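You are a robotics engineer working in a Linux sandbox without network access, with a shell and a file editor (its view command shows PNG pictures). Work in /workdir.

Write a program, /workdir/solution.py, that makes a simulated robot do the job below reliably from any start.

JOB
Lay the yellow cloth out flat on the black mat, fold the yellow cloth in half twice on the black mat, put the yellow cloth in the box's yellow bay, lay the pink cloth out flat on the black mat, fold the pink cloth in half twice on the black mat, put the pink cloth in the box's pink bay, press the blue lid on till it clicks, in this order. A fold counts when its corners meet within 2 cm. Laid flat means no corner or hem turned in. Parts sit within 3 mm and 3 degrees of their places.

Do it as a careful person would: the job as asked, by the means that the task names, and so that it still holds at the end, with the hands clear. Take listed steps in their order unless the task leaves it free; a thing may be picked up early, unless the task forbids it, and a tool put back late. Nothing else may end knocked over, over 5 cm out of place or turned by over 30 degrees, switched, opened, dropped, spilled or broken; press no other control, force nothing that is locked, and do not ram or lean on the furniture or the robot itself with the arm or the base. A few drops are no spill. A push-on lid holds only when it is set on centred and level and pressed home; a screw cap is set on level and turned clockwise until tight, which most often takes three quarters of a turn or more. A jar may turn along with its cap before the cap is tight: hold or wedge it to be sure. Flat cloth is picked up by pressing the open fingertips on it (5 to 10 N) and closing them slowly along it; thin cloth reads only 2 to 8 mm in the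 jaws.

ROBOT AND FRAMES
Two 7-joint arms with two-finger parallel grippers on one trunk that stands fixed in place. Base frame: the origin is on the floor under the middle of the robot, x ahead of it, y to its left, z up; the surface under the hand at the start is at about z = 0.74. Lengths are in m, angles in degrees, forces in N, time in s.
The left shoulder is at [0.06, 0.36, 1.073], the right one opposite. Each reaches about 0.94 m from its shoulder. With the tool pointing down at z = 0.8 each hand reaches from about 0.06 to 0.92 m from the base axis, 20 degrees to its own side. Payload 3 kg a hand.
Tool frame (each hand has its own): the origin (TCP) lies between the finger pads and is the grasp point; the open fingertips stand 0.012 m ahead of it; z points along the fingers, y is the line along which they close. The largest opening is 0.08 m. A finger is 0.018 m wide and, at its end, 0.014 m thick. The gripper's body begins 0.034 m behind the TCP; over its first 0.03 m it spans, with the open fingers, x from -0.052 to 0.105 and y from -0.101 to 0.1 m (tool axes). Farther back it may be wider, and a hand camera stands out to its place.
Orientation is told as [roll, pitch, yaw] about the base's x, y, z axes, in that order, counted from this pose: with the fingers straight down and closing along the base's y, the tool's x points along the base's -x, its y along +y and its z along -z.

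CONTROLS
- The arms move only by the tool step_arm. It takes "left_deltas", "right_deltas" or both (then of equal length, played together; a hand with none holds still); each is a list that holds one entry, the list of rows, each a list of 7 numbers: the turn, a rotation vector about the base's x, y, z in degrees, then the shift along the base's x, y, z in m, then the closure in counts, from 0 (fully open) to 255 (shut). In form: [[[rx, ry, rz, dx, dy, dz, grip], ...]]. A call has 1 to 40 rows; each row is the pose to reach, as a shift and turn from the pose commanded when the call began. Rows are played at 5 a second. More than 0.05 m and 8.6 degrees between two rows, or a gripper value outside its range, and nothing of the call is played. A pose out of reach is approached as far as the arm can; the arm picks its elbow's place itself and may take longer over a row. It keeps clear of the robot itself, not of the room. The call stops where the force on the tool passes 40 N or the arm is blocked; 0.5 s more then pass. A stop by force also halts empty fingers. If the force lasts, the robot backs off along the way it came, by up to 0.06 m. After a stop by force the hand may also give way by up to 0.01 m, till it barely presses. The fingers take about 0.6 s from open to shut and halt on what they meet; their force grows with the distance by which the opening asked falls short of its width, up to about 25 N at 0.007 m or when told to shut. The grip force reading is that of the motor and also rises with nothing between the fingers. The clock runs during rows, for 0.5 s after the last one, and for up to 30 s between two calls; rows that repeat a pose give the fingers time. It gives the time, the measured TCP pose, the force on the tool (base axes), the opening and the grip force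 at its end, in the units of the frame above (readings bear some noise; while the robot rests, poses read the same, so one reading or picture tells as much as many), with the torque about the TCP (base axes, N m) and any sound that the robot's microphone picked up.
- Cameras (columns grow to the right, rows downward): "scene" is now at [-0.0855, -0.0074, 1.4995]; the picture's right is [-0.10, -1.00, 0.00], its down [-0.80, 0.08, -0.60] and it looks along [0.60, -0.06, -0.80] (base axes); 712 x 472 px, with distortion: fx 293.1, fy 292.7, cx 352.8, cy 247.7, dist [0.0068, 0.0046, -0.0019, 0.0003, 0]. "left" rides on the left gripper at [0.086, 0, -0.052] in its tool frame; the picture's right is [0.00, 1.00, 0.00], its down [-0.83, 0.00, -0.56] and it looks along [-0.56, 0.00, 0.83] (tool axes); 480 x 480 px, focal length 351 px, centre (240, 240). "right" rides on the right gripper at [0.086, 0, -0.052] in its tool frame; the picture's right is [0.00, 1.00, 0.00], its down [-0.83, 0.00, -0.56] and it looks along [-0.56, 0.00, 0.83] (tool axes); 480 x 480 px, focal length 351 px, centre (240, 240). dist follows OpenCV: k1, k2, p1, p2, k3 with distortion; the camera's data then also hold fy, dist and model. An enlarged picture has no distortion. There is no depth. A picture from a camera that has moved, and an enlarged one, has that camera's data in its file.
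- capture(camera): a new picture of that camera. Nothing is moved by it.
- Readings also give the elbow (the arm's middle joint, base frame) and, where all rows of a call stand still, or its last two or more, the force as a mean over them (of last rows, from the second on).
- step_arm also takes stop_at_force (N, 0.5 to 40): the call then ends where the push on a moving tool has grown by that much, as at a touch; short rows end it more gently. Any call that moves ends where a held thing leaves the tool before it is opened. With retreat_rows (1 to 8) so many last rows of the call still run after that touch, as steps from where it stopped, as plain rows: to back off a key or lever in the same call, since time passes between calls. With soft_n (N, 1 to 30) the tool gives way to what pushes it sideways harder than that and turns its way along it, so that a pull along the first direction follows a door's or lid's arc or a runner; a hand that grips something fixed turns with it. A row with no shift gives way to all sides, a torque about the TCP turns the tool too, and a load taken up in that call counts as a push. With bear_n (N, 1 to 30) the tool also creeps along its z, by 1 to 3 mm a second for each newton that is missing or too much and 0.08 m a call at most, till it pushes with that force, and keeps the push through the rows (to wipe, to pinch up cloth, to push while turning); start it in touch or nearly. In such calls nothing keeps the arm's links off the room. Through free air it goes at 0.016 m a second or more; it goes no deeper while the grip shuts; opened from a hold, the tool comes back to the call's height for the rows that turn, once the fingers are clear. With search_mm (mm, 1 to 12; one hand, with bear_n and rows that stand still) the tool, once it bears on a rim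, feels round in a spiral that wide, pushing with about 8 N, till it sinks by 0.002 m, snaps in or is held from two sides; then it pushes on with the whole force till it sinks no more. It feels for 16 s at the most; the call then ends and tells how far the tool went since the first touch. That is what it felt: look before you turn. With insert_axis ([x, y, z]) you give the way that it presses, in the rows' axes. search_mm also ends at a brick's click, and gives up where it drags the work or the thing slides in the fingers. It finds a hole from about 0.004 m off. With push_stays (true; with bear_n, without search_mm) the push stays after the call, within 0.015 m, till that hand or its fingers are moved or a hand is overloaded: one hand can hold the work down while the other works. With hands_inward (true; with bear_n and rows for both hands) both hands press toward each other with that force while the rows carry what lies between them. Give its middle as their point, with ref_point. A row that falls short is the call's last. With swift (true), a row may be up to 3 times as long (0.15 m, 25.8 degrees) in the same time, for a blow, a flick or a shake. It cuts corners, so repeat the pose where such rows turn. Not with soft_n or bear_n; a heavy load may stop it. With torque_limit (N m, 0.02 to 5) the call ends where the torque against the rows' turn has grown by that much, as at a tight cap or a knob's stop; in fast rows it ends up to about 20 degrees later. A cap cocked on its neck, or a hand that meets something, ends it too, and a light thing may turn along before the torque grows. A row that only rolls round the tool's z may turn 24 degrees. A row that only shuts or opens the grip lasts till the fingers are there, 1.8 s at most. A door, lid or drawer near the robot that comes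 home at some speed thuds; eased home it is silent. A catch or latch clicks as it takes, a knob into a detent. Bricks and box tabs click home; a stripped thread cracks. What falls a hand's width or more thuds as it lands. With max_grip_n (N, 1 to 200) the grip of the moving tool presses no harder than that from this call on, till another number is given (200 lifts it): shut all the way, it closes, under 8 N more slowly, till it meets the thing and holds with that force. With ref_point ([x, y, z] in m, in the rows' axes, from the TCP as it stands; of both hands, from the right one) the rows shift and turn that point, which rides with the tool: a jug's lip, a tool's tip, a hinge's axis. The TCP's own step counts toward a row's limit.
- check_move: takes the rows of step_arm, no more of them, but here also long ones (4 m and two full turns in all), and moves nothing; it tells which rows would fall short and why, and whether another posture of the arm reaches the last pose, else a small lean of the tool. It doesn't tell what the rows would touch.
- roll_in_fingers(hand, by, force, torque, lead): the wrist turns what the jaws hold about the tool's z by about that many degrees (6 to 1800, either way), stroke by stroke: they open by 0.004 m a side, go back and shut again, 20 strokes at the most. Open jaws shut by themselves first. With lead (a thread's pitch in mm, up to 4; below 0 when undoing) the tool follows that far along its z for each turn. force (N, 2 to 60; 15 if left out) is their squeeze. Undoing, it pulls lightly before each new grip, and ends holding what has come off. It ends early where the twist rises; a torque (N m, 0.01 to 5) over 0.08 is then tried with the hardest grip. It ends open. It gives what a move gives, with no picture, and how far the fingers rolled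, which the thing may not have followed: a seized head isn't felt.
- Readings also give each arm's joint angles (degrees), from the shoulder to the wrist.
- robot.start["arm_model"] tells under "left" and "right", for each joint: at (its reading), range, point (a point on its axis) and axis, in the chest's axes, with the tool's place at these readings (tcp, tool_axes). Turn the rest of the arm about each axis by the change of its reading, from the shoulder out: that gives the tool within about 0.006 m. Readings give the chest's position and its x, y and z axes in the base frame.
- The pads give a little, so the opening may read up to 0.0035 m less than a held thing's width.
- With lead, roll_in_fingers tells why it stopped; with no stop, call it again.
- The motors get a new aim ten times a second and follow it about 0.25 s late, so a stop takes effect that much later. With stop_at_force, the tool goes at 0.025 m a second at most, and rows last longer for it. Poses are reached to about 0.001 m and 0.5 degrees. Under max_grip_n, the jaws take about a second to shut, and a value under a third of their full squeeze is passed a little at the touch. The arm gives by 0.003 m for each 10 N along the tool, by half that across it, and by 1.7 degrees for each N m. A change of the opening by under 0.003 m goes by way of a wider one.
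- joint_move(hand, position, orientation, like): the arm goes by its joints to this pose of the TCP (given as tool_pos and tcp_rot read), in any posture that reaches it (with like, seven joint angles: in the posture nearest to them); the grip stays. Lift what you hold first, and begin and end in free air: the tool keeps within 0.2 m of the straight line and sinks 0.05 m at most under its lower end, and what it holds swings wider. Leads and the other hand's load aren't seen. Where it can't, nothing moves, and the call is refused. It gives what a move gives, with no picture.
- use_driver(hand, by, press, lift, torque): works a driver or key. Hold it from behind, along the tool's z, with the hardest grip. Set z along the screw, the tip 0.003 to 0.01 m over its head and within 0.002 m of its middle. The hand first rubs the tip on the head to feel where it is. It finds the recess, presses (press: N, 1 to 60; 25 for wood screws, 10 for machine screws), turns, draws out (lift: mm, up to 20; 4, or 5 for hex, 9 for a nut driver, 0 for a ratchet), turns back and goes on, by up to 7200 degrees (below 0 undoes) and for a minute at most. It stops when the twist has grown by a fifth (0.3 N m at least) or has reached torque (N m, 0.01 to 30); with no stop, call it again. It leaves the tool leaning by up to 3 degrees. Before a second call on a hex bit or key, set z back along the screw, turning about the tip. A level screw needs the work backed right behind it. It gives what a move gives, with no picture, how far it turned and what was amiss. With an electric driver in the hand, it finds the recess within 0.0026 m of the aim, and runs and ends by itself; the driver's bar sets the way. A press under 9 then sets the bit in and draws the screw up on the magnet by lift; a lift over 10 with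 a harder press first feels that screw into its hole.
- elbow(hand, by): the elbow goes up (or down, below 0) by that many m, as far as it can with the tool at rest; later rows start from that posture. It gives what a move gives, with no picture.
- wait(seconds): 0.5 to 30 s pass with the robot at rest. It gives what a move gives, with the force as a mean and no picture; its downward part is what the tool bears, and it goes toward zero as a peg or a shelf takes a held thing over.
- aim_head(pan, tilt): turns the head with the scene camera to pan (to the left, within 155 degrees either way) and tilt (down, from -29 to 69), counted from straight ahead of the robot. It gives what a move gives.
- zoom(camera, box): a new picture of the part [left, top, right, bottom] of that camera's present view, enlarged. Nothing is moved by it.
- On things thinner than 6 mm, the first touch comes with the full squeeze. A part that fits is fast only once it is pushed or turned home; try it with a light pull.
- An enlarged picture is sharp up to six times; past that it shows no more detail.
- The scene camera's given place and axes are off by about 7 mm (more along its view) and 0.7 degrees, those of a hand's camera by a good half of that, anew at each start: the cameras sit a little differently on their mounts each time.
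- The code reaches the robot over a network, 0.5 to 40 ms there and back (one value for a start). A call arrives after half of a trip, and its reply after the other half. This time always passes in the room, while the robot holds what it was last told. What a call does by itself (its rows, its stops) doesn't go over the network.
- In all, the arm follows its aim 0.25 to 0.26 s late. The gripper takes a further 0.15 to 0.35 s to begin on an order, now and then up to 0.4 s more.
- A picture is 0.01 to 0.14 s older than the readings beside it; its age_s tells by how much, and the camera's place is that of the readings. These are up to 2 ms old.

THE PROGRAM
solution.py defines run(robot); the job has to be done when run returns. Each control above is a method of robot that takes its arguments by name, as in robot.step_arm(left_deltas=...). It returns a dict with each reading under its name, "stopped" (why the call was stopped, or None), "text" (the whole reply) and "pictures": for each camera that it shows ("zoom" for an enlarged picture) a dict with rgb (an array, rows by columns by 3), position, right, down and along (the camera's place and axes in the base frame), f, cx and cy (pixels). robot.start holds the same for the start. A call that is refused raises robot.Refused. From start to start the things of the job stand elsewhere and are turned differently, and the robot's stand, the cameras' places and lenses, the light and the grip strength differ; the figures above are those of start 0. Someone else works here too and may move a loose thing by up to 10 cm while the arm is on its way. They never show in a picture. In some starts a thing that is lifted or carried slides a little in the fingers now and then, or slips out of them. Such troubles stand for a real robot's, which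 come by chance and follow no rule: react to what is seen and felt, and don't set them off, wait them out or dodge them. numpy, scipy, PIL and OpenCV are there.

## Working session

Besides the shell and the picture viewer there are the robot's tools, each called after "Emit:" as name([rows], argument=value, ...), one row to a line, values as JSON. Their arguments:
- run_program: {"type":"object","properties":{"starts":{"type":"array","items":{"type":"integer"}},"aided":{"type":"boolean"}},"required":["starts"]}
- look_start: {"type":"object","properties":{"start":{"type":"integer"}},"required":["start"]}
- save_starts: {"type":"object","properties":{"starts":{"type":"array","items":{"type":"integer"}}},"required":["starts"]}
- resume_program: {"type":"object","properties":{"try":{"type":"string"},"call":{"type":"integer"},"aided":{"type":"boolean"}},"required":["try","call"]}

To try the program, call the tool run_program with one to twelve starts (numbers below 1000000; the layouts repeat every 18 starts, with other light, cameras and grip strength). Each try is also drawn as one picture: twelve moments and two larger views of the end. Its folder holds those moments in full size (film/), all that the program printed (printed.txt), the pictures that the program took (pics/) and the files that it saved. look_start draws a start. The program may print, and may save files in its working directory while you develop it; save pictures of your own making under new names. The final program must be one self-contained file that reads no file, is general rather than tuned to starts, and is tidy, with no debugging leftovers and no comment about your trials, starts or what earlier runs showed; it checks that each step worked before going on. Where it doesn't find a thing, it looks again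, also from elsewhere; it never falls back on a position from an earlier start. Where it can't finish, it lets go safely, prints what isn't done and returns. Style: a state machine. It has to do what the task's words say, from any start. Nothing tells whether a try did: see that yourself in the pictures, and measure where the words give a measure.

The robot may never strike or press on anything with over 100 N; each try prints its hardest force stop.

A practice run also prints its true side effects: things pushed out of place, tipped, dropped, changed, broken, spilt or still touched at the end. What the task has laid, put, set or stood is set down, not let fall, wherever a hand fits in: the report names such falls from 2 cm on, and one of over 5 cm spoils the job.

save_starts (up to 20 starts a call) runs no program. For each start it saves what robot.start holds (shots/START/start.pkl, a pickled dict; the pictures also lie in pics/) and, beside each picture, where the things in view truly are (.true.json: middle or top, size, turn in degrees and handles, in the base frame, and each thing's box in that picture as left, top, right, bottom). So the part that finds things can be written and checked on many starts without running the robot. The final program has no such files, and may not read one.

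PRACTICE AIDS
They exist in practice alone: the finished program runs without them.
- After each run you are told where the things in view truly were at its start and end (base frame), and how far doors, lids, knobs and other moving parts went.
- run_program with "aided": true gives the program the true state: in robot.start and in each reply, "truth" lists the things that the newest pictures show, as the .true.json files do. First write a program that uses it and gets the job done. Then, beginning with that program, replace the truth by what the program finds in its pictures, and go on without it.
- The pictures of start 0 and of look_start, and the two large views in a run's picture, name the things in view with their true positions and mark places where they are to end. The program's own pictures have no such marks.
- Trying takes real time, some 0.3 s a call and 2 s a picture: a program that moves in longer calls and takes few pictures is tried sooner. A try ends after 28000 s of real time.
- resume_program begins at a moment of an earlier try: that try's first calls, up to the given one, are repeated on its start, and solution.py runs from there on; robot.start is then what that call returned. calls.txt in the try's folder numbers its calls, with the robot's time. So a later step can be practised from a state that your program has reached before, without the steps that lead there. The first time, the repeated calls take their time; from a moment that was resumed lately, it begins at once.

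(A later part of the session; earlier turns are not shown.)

```bash
cd /workdir/dev; ls; wc -l p*.py; cat mk.sh; cat p0_dev.py; cat p1_core.py
```

```text
e30.py
e31.py
e32.py
e33.py
e34.py
e35.py
e36.py
e37.py
e38.py
e39.py
e40.py
e41.py
e42.py
e43.py
e44.py
e45.py
e46.py
e47.py
last.sh
lib.py
load.py
log.sh
m.png
mk.sh
mont.py
old
p0_dev.py
p1_core.py
p2_cloth.py
p3_box.py
p4_plan.py
p5_hands.py
p6_judge.py
p8_run.py
p9_draw.py
show.sh
t1.py
t2.py
t3.py
t4.py
t5.py
t6.py
t7.py
t8.py
variant.txt
xg.py
xh.py
xt.py
    67 p0_dev.py
   476 p1_core.py
   340 p2_cloth.py
   121 p3_box.py
   282 p4_plan.py
   488 p5_hands.py
    90 p6_judge.py
   220 p8_run.py
    22 p9_draw.py
  2106 total
#!/bin/bash
cd /workdir/dev
cat $(ls p[1-7]_*.py) p0_dev.py p9_draw.py > lib.py
if [ -n "$1" ]; then cat lib.py "$@" > ../solution.py; else cat lib.py p8_run.py > ../solution.py; fi
echo '
_run = run
def run(robot):
    try: _run(robot)
    except (Mishap, SystemExit) as e: print("MISHAP", e)
    finally: print("\n" * 2500 + ".")' >> ../solution.py
python3 -m py_compile ../solution.py


import pickle, time
_T0 = time.time()
CAP = [1300]; _H = []; _N = [0]; _O = [0]
def _write(name, im):
    cv2.imwrite(name + ".jpg", im[..., ::-1], [cv2.IMWRITE_JPEG_QUALITY, 92])
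def trace(kind, *a):
    if kind == "step":
        arms, opt = a; l = arms.reply
        print("   . t=%.1f r%.0f" % (l["time_s"], time.time() - _T0), *["%s %s %s F%s w%.4f g%.0f e%s" % (h[0].upper(), np.round(l[h + "_tool_pos"], 3).tolist(), np.round(l[h + "_tcp_rot"]).astype(int).tolist(), np.round(l[h + "_contact_force"]).astype(int).tolist(), l[h + "_grip_width"], l[h + "_grip_force"], np.round(l[h + "_elbow"], 2).tolist()) for h in ("left", "right")], opt or "", ("STOP:" + l["stopped"][:150]) if l["stopped"] else "", *[s[:200] for s in l["text"].split("\n") if s and not s.startswith(("time_s", "left_", "right_", "chest", "head", "left joints", "right joints", "stopped in", "force stops", "stops so"))], flush=True)
    elif kind == "STATE":
        print(kind, *a, flush=True)
        if a[-1] > CAP[0]: raise SystemExit("sim time cap")
    elif kind == "calib":
        x, r, n = a
        print("calib mat", np.round(x[:4], 4), "rms %.2f" % np.sqrt(np.mean(np.minimum(r[:-18] ** 2, 4))), n, np.round(x[4:] * 1000, 1).tolist())
    elif kind == "state":
        w = a[0]; t = w.table
        print("RESTORE", repr(dict(error={k: v.round(5).tolist() for k, v in w.eyes.error.items()}, mat=[*t.mat.centre.round(4).tolist(), round(t.mat.yaw, 2)], box=[*t.box.centre.round(4).tolist(), round(t.box.yaw, 2)])))
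    elif kind == "look":
        s = a[0]; r = s.rectangle
        print("   area %.4f %s yaw %.0f fill %.3f at %s" % (s.area, r.size.round(4), r.yaw, s.area / r.size.prod(), r.centre.round(3)))
    elif kind == "shape":
        name, s = a
        if name in ("strip", "notch"):
            r = Rectangle.around(s.edge, -40)
            u, v = np.meshgrid(np.arange(-0.15, 0.15, 0.0003), np.arange(0.085, -0.085, -0.0003))
            _write("%02d_%s" % (_N[0], name), s.views[0].sample(r.at(np.stack([u, v], -1)), MAT_Z + 0.003))
        else:
            _write("%02d_%s" % (_N[0], name), s.views[0 if name == "packet" else 1].from_above(Grid(s.centre, 0.1, 0.0003), MAT_Z + 0.006))
    elif kind == "hem":
        im = a[0].copy(); k = np.arange(0, len(im), 6)
        im[k, a[1][k]] = (0, 255, 0); im[k, a[2][k]] = (0, 0, 255)
        im = cv2.resize(im.transpose(1, 0, 2), None, fx=2.5, fy=1, interpolation=cv2.INTER_NEAREST)
        cv2.putText(im, "%.3f" % a[3], (5, 200), 0, 0.6, (255, 255, 255), 1); _O[0] += 1; _H.append(im)
        if "DEVDIR" not in globals(): _write("%02d_hem%02d" % (_N[0], _O[0]), im)
    elif kind == "corner":
        w, mid, c = a; out = unit(c - mid)
        h = "left" if mid[1] > w.table.mat.centre[1] - 0.1 else "right"
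        v = w.pictures_from({h: vantage(h, np.array([*(c + out * 0.10), 0.97]), [*c, 0.748])})[0]
        z = w.eyes.zoom_on(v, with_height(Rectangle(c, 0, (0.09, 0.09)).corners(), 0.748))
        g = Grid(c - out * 0.012, 0.04, 0.00016); im = z.from_above(g, 0.748).copy()
        cv2.line(im, (10, 485), (10 + 125, 485), (0, 255, 0), 3)
        _write("%02d_corner" % _N[0], im)
    elif kind == "inbay":
        w, v, bay = a; z = w.eyes.zoom_on(v, with_height(bay.corners(0.012), FLOOR_Z)); trace("save", "inbay", dict(whole=v, fine=z, bay=bay))
        im = z.from_above(Grid(bay.centre, 0.1, 0.0003), FLOOR_Z + 0.006).copy(); cv2.line(im, (10, 650), (77, 650), (0, 255, 0), 3); _write("%02d_bay" % _N[0], im)
    elif kind == "save":
        _N[0] += 1
        name = "%02d_%s" % (_N[0], a[0])
        def plain(o):
            if isinstance(o, View):
                d = dict(o.__dict__); d["rgb"] = cv2.imencode(".png", o.rgb)[1]; return ("View", d)
            if isinstance(o, Rectangle): return ("Rect", dict(o.__dict__))
            if isinstance(o, (list, tuple)): return [plain(i) for i in o]
            if isinstance(o, dict): return {k: plain(v) for k, v in o.items()}
            return o
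        pickle.dump(plain(a[1]), open(name + ".pkl", "wb")); print("saved", name, "real %.0f" % (time.time() - _T0))
    elif kind == "own":
        _O[0] += 1; cv2.imwrite("%02d_own%02d%s.jpg" % (_N[0], _O[0], a[1][0]), a[0].eyes.zoom(a[1], [130, 200, 350, 420]).rgb[..., ::-1])
    elif kind == "hang":
        if a[0].arms.aim["left"][1] - a[0].arms.aim["right"][1] < 0.14: [_write("%02d_hang%s" % (_N[0], h[0]), a[0].eyes.zoom(h, [60, 30, 420, 390]).rgb) for h in HANDS]
    elif kind == "img":
        print("  ", a[0], _N[0]); _write("%02d_%s" % (_N[0], a[0]), a[1])
    else:
        print(kind, *[np.round(i, 4).tolist() if isinstance(i, (np.ndarray, float)) else i for i in a], flush=True)
"""Flatten, fold and box two cloths with a two-armed robot, then press the lid on."""
import collections
import copy
import functools
import itertools
import math

import cv2
import numpy as np
from scipy import ndimage, optimize
from scipy.spatial.transform import Rotation

HANDS = ("left", "right")
SIDE = {"left": 1.0, "right": -1.0}
SHOULDER = {"left": np.array([0.06, 0.36, 1.073]), "right": np.array([0.06, -0.36, 1.073])}
TOOL_DOWN = np.diag([-1.0, 1.0, -1.0])
CAMERA_PLACE = np.array([0.086, 0.0, -0.052])
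CAMERA_LEAN = math.atan2(0.56, 0.83)
TIP = 0.012
OPEN = 0.08
TABLE_Z = 0.74
MAT_Z = 0.742
MAT_SIZE = 0.33
CLOTH_SIZE = 0.258
BOX_SIZE = (0.35, 0.176)
RIM_Z = 0.78
FLOOR_Z = 0.744


# ---------------------------------------------------------------- geometry

def unit(v):
    v = np.asarray(v, float)
    return v / max(np.linalg.norm(v), 1e-12)


def dist(a, b):
    return float(np.linalg.norm(np.asarray(a, float) - np.asarray(b, float)))


def perp(v):
    return np.array([-v[1], v[0]])


def cross(a, b):
    return a[..., 0] * b[..., 1] - a[..., 1] * b[..., 0]


def heading(v):
    return math.degrees(math.atan2(v[1], v[0]))


def direction(degrees):
    return np.array([math.cos(math.radians(degrees)), math.sin(math.radians(degrees))])


def wrap(angle, period=360.0, about=0.0):
    """The angle, shifted by whole periods to lie nearest to `about`."""
    return (angle - about + period / 2) % period - period / 2 + about


def pose(xy, z, yaw=0.0, pitch=0.0, roll=0.0):
    """A tool pose as x, y, z, roll, pitch, yaw."""
    return np.array([xy[0], xy[1], z, roll, pitch, yaw], float)


def tool_axes(p):
    return Rotation.from_euler("xyz", p[3:], degrees=True).as_matrix() @ TOOL_DOWN


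def aimed(eye, target, yaw=0.0):
    """The tool pose that puts the hand camera at `eye`, looking at `target`."""
    d = Rotation.from_euler("z", -yaw, degrees=True).apply(unit(np.subtract(target, eye)))
    roll = math.asin(np.clip(d[1] / math.cos(CAMERA_LEAN), -1, 1))
    pitch = math.atan2(math.tan(CAMERA_LEAN), math.cos(roll)) - math.atan2(d[0], -d[2])
    p = pose(eye, eye[2], yaw, math.degrees(pitch), math.degrees(roll))
    p[:3] -= tool_axes(p) @ CAMERA_PLACE
    return p


def stretch_of_arm(hand, p):
    """Distance from the shoulder to the wrist at a tool pose; the arm is straight at 0.719 m."""
    z = tool_axes(p)[:, 2]
    flange = p[:3] - 0.207 * z
    back = SHOULDER[hand] - flange
    return dist(flange + 0.088 * unit(back - z * (back @ z)), SHOULDER[hand])


# ---------------------------------------------------------------- arms

class Mishap(Exception):
    """A step did not go as planned."""


class Arms:
    """Both arms, driven through absolute tool poses."""

    def __init__(self, robot):
        self.robot = robot
        self.reply = robot.start
        self.aim = {h: np.zeros(6) for h in HANDS}
        self.gap = {}
        self.heard = ""
        for h in HANDS:
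            self.aim[h] = self.measured(h)
            self.gap[h] = OPEN if self.width(h) > 0.07 else 0.0

    def measured(self, hand):
        p = np.array([*self.reply[hand + "_tool_pos"], *self.reply[hand + "_tcp_rot"]], float)
        p[5] = wrap(p[5], about=self.aim[hand][5])
        return p

    def force(self, hand):
        return np.array(self.reply[hand + "_contact_force"], float)

    def width(self, hand):
        return self.reply[hand + "_grip_width"]

    def _deltas(self, hand, poses, gaps):
        start = self.aim[hand]
        undo = tool_axes(start).T
        rows = []
        for p, gap in zip(poses, gaps):
            turn = Rotation.from_matrix(tool_axes(p) @ undo).as_rotvec(degrees=True)
            closure = int(round(255 * (1 - np.clip(gap / OPEN, 0, 1))))
            rows.append([*map(float, turn), *map(float, p[:3] - start[:3]), closure])
        return [rows]

    def play(self, rows, gaps=None, **options):
        """Play equally long lists of poses; False if the robot stopped short."""
        count = len(next(iter(rows.values())))
        gaps = {h: (gaps or {}).get(h, [self.gap[h]] * count) for h in rows}
        first = 0
        while first < count:
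            last = first + 1
            while (last < min(count, first + 40)
                   and all(abs(rows[h][last][5] - self.aim[h][5]) < 160 for h in rows)):
                last += 1
            deltas = {h + "_deltas": self._deltas(h, rows[h][first:last], gaps[h][first:last]) for h in rows}
            self.reply = self.robot.step_arm(**deltas, **options)
            stopped = bool(self.reply["stopped"])
            self.heard += str(self.reply.get("heard") or "")
            trace("step", self, options)  # DEV
            for h in rows:
                self.aim[h] = np.array(rows[h][last - 1], float)
                self.gap[h] = gaps[h][last - 1]
                found = self.measured(h)
                astray = dist(found[:3], self.aim[h][:3]) > 0.012 or np.abs(found - self.aim[h])[3:].max() > 4
                if stopped or astray or "bear_n" in options or "out of reach" in self.reply["text"]:
                    stopped |= astray and "out of reach" in self.reply["text"]
                    self.aim[h] = found
            if stopped:
                return False
            first = last
        return True

    def rows_through(self, ways, step, turn):
        """Rows that lead the hands, in step with each other, through their way points."""
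        rows = {h: [] for h in ways}
        at = {h: self.aim[h] for h in ways}
        for goals in zip(*ways.values()):
            goals = dict(zip(ways, goals))
            count = max(max(dist(goals[h][:3], at[h][:3]) / step, dist(goals[h][3:], at[h][3:]) / turn)
                        for h in ways)
            count = max(1, math.ceil(count))
            for h in ways:
                rows[h] += [at[h] + (goals[h] - at[h]) * (i + 1) / count for i in range(count)]
            at = goals
        return rows

    def move(self, ways, step=0.045, turn=8.0, rest=0, **options):
        ways = {h: np.atleast_2d(w) for h, w in ways.items()}
        rows = self.rows_through(ways, step, turn)
        return self.play({h: r + [r[-1]] * rest for h, r in rows.items()}, **options)

    def go(self, ways, **options):
        """A move that has to reach its end."""
        if not self.move(ways, **options):
            raise Mishap(self.reply["stopped"] or "a pose was out of reach")

    def travel(self, ways, rest=0):
        """A quick move through free air."""
        self.go(ways, step=0.085, turn=16.0, rest=rest, swift=True)

    def shifted(self, hand, dx=0.0, dy=0.0, dz=0.0):
        return self.aim[hand] + [dx, dy, dz, 0, 0, 0]

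    def set_gap(self, gaps, **options):
        return self.play({h: [self.aim[h]] for h in gaps}, {h: [g] for h, g in gaps.items()}, **options)


# ---------------------------------------------------------------- cameras

class View:
    """A picture together with its camera, corrected by the mount's calibrated error."""

    def __init__(self, camera, picture, error):
        self.camera = camera
        self.rgb = np.ascontiguousarray(picture["rgb"], np.uint8)
        self.focal = np.array([picture["f"], picture.get("fy", picture["f"])], float)
        self.centre = np.array([picture["cx"], picture["cy"]], float) - 0.5
        self.lens = np.array(picture.get("dist", np.zeros(5)), float)
        self.given_eye = np.array(picture["position"], float)
        self.given_axes = np.column_stack([picture["right"], picture["down"], picture["along"]])
        self.correct(error)

    def correct(self, error):
        self.eye = self.given_eye + self.given_axes @ error[:3]
        self.axes = self.given_axes @ Rotation.from_rotvec(error[3:]).as_matrix()

    def pixels(self, points):
        local = (np.asarray(points, float) - self.eye) @ self.axes
        depth = np.maximum(local[..., 2], 1e-6)
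        x, y = local[..., 0] / depth, local[..., 1] / depth
        if self.lens.any():
            k1, k2, p1, p2, k3 = self.lens
            r2 = np.minimum(x * x + y * y, 4.0)
            k = 1 + r2 * (k1 + r2 * (k2 + r2 * k3))
            x, y = (x * k + 2 * p1 * x * y + p2 * (r2 + 2 * x * x),
                    y * k + p1 * (r2 + 2 * y * y) + 2 * p2 * x * y)
        return np.stack([x, y], -1) * self.focal + self.centre

    def on_plane(self, pixels, z):
        """Where the rays through these pixels meet the level plane at height z."""
        flat = (np.asarray(pixels, float).reshape(-1, 2) - self.centre) / self.focal
        if self.lens.any():
            flat = cv2.undistortPoints(flat[:, None], np.eye(3), self.lens)[:, 0]
        rays = np.column_stack([flat, np.ones(len(flat))]) @ self.axes.T
        return self.eye[:2] + rays[:, :2] * ((z - self.eye[2]) / rays[:, 2:])

    def sample(self, xy, z):
        """The colours seen at an array of points on the level plane at height z."""
        points = np.concatenate([xy, np.broadcast_to(z, xy.shape[:-1])[..., None]], -1)
        where = self.pixels(points).astype(np.float32)
        return cv2.remap(self.rgb, where[..., 0], where[..., 1], cv2.INTER_LINEAR)

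    def from_above(self, grid, z, image=None):
        """The picture (or an image of its size) redrawn on a map of the level plane at height z."""
        image = self.rgb if image is None else image
        if self.lens.any():
            where = self.pixels(with_height(grid.points, z)).astype(np.float32)
            return cv2.remap(image, where[..., 0], where[..., 1], cv2.INTER_LINEAR)
        to_world = np.column_stack([[0, -grid.cell, 0], [-grid.cell, 0, 0], [*grid.origin, z] - self.eye])
        lens = np.array([[self.focal[0], 0, self.centre[0]], [0, self.focal[1], self.centre[1]], [0, 0, 1]])
        return cv2.warpPerspective(image, lens @ self.axes.T @ to_world, (grid.size, grid.size),
                                   flags=cv2.INTER_LINEAR | cv2.WARP_INVERSE_MAP)

    def raised(self, xy, z_from, z_to):
        """Points seen on one level plane, moved along their rays to another."""
        return self.eye[:2] + (xy - self.eye[:2]) * (self.eye[2] - z_to) / (self.eye[2] - z_from)


class Grid:
    """A square map of the table: rows run toward the robot, columns to its right."""

    def __init__(self, centre, half, cell):
        self.cell = cell
        self.size = int(round(2 * half / cell))
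        self.origin = np.asarray(centre[:2], float) + (self.size - 1) * cell / 2

    def points(self):
        return self.xy(np.stack(np.meshgrid(np.arange(self.size), np.arange(self.size)), -1))

    def cells(self, mask):
        return self.xy(np.argwhere(mask)[:, ::-1])

    def xy(self, pixels):
        return self.origin - np.asarray(pixels, float)[..., ::-1] * self.cell

    def pixels(self, xy):
        return ((self.origin - np.asarray(xy, float)) / self.cell)[..., ::-1]

    def read(self, image, xy):
        at = np.clip(np.round(self.pixels(xy)).astype(int), 0, self.size - 1)
        return image[at[..., 1], at[..., 0]]

    def fill(self, polygon):
        image = np.zeros((self.size, self.size), np.uint8)
        cv2.fillPoly(image, [np.round(self.pixels(polygon) * 8).astype(np.int32)], 1, shift=3)
        return image > 0


class Eyes:
    """The three cameras and what is known of their mounting errors."""

    def __init__(self, robot):
        self.robot = robot
        self.error = {camera: np.zeros(6) for camera in ("scene", *HANDS)}

    def capture(self, camera):
        picture = self.robot.capture(camera=camera)["pictures"][camera]
        return View(camera, picture, self.error[camera])

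    def zoom(self, camera, box):
        picture = self.robot.zoom(camera=camera, box=[float(b) for b in box])["pictures"]["zoom"]
        return View(camera, picture, self.error[camera])

    def zoom_on(self, whole, points):
        """An enlarged picture of the part of the view `whole` that holds these points."""
        height, width = whole.rgb.shape[:2]
        pixels = whole.pixels(points)
        low, high = pixels.min(0), pixels.max(0)
        scale = float(np.clip(max((high - low) / [width, height]), 1 / 6, 1.0))
        size = np.array([width, height]) * scale
        corner = np.clip((low + high - size) / 2, 0, [width, height] - size)
        return self.zoom(whole.camera, [*corner, *(corner + size)])

    def sharpen(self, whole, mask, factor=3):
        """A hand camera's view at a finer scale, pieced together from enlargements of the masked part."""
        fine = copy.copy(whole)
        fine.rgb = cv2.resize(whole.rgb, None, fx=factor, fy=factor, interpolation=cv2.INTER_CUBIC)
        fine.focal, fine.centre = whole.focal * factor, (whole.centre + 0.5) * factor - 0.5
        size = len(mask) // factor
        wanted = cv2.dilate(mask.astype(np.uint8), disc(4)) > 0
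        starts = []
        for used in (np.flatnonzero(wanted.any(0)), np.flatnonzero(wanted.any(1))):
            low, span = used[0], used[-1] + 1 - used[0]
            count = math.ceil(span / size)
            row = low + (span - count * size) // 2 + size * np.arange(count)
            starts.append(np.clip(row, 0, len(mask) - size))
        for left, top in itertools.product(*starts):
            if mask[top:top + size, left:left + size].any():
                tile = self.zoom(whole.camera, [left, top, left + size, top + size])
                target = fine.rgb[top * factor:(top + size) * factor, left * factor:(left + size) * factor]
                piece = cv2.resize(tile.rgb, target.shape[1::-1]).astype(np.float32)
                target[:] = np.clip(piece * (target.mean((0, 1)) / piece.mean((0, 1))), 0, 255)
        return fine


class Rectangle:
    """A level rectangle: its middle, the heading of its first axis and its two side lengths."""

    def __init__(self, centre, yaw, size):
        self.centre = np.array(centre, float)
        self.yaw = float(yaw)
        self.size = np.array(size, float)

    @property
    def axes(self):
        return np.array([direction(self.yaw), direction(self.yaw + 90)])

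    def at(self, local):
        return self.centre + np.asarray(local, float) @ self.axes

    def local(self, xy):
        return (np.asarray(xy, float) - self.centre) @ self.axes.T

    def corners(self, grow=0.0):
        return self.at(np.array([[1, 1], [-1, 1], [-1, -1], [1, -1]]) * (self.size / 2 + grow))

    def outside(self, xy):
        """How far points lie outside (below 0: inside) the rectangle."""
        return (np.abs(self.local(xy)) - self.size / 2).max(-1)

    @staticmethod
    def around(points, yaw_near=0.0):
        """The smallest rectangle round the points, its first axis within 45 degrees of yaw_near."""
        angle = cv2.minAreaRect((np.asarray(points) * 1000).astype(np.float32))[2]
        box = Rectangle((0, 0), wrap(angle, 90, yaw_near), (0, 0))
        local = box.local(points)
        low, high = local.min(0), local.max(0)
        return Rectangle(box.at((low + high) / 2), box.yaw, high - low)


def with_height(xy, z):
    xy = np.asarray(xy, float)
    return np.concatenate([xy, np.full(xy.shape[:-1] + (1,), z)], -1)


def disc(radius):
    return cv2.getStructuringElement(cv2.MORPH_ELLIPSE, (2 * radius + 1, 2 * radius + 1))


def opened(mask, radius):
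    return cv2.morphologyEx(mask.astype(np.uint8), cv2.MORPH_OPEN, disc(radius)) > 0


def closed(mask, radius):
    return cv2.morphologyEx(mask.astype(np.uint8), cv2.MORPH_CLOSE, disc(radius)) > 0


def blobs(mask, least=1):
    """The connected parts of a mask with at least so many pixels, the largest first."""
    count, labels, stats, _ = cv2.connectedComponentsWithStats(mask.astype(np.uint8))
    order = sorted(range(1, count), key=lambda i: -stats[i, cv2.CC_STAT_AREA])
    return [labels == i for i in order if stats[i, cv2.CC_STAT_AREA] >= least]


def colour_mask(rgb, colour, fullness=1.0):
    hsv = cv2.cvtColor(cv2.GaussianBlur(rgb, (3, 3), 0), cv2.COLOR_RGB2HSV).astype(int)
    hue, saturation, value = hsv[..., 0] * 2, hsv[..., 1], hsv[..., 2]
    if colour == "yellow":
        return (hue > 32) & (hue < 72) & (saturation > 115 * fullness) & (value > 35)
    return ((hue > 310) | (hue < 12)) & (saturation > 62 * fullness) & (value > 45)


# ---------------------------------------------------------------- the mat and the calibration

def spot_mat(view):
    """The dark square on the table, or None."""
    grid = Grid((0.6, 0.0), 0.55, 0.003)
    rgb = view.from_above(grid, MAT_Z)
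    value = rgb.max(2).astype(float)
    side = int(MAT_SIZE / grid.cell)
    inner = ndimage.uniform_filter(value, int(side * 0.85))
    rough = np.sqrt(np.maximum(ndimage.uniform_filter(value ** 2, int(side * 0.85)) - inner ** 2, 0))
    ring = (ndimage.uniform_filter(value, side + 16) * (side + 16) ** 2
            - ndimage.uniform_filter(value, side) * side ** 2) / ((side + 16) ** 2 - side ** 2)
    score = (ring - inner - rough) / (ring + 20)
    row, column = np.unravel_index(np.argmax(score), score.shape)
    dark = opened(closed(value < (inner[row, column] + ring[row, column]) / 2, 1), 4)
    for blob in blobs(dark, side * side // 2):
        if blob[row, column]:
            mat = Rectangle.around(grid.points[blob])
            if np.abs(mat.size - MAT_SIZE).max() < 0.03:
                return Rectangle(mat.centre, mat.yaw, (MAT_SIZE, MAT_SIZE))
    return None


def border_line_pixels(view, line, reach):
    """Pixels on the light line printed along the mat's edge, with the side that each belongs to."""
    found, sides = [], []
    offsets = np.arange(-reach, reach, 0.00025)
    along = np.linspace(-0.9, 0.9, 25) * line.size[0] / 2
    dark = np.percentile(view.sample(Grid(line.centre, 0.14, 0.01).points, MAT_Z).min(2), 25)
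    for side in range(4):
        out = direction(line.yaw + 90 * side)
        points = (line.centre + out * (line.size[0] / 2 + offsets)[None, :, None]
                  + perp(out) * along[:, None, None])
        profiles = np.mean([view.sample(points + perp(out) * s, MAT_Z).astype(float).min(2)
                            for s in (-0.002, 0.0, 0.002)], 0)
        profiles = ndimage.gaussian_filter1d(profiles, 2.0, axis=1)
        flanks = np.maximum(profiles[:, :-32], profiles[:, 32:])
        ridge = (profiles[:, 16:-16] - flanks) * (flanks < 1.3 * dark + 10)
        for profile, strength, row in zip(profiles, ridge, points):
            k = int(np.argmax(strength)) + 16
            ground = max(profile[k - 16], profile[k + 16])
            if strength.max() > 0.25 * ground + 6:
                weight = np.maximum(profile[k - 12:k + 13] - (profile[k] + ground) / 2, 0)
                found.append(weight @ row[k - 12:k + 13] / weight.sum())
                sides.append(side)
    return view.pixels(with_height(np.reshape(found, (-1, 2)), MAT_Z)), np.array(sides, int)


def calibrate(eyes, views, mat):
    """Fit the cameras' mounting errors and the mat's place to its printed line in several views."""
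    cameras = list(eyes.error)
    spread = np.concatenate([[0.007] * 3 + [0.012] * 3 if c == "scene" else [0.004] * 3 + [0.007] * 3
                             for c in cameras])

    def unpack(x):
        for view in views:
            k = 4 + 6 * cameras.index(view.camera)
            view.correct(x[k:k + 6])
        return Rectangle(x[:2], math.degrees(x[2]), (x[3], x[3]))

    def misfit(x, seen):
        line = unpack(x)
        outward = np.array([direction(line.yaw + 90 * side) for side in range(4)])
        parts = [(((view.on_plane(pixels, MAT_Z) - line.centre) * outward[sides]).sum(1) - x[3] / 2) / 0.001
                 for view, (pixels, sides) in zip(views, seen) if len(sides)]
        return np.concatenate(parts + [x[4:] / spread])

    x = np.concatenate([mat.centre, [math.radians(mat.yaw), MAT_SIZE - 0.02], *eyes.error.values()])
    for reach in (0.055, 0.010):
        line = unpack(x)
        seen = [border_line_pixels(view, line, reach) for view in views]
        if sum(len(sides) for _, sides in seen) < 40 * len(views):
            return None
        x = optimize.least_squares(misfit, x, args=(seen,), loss="soft_l1", x_scale=0.001).x
    trace("calib", x, misfit(x, seen), [len(s) for _, s in seen])  # DEV
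    line = unpack(x)
    for i, camera in enumerate(cameras):
        eyes.error[camera] = x[4 + 6 * i:10 + 6 * i]
    return Rectangle(line.centre, line.yaw, (MAT_SIZE, MAT_SIZE))
```

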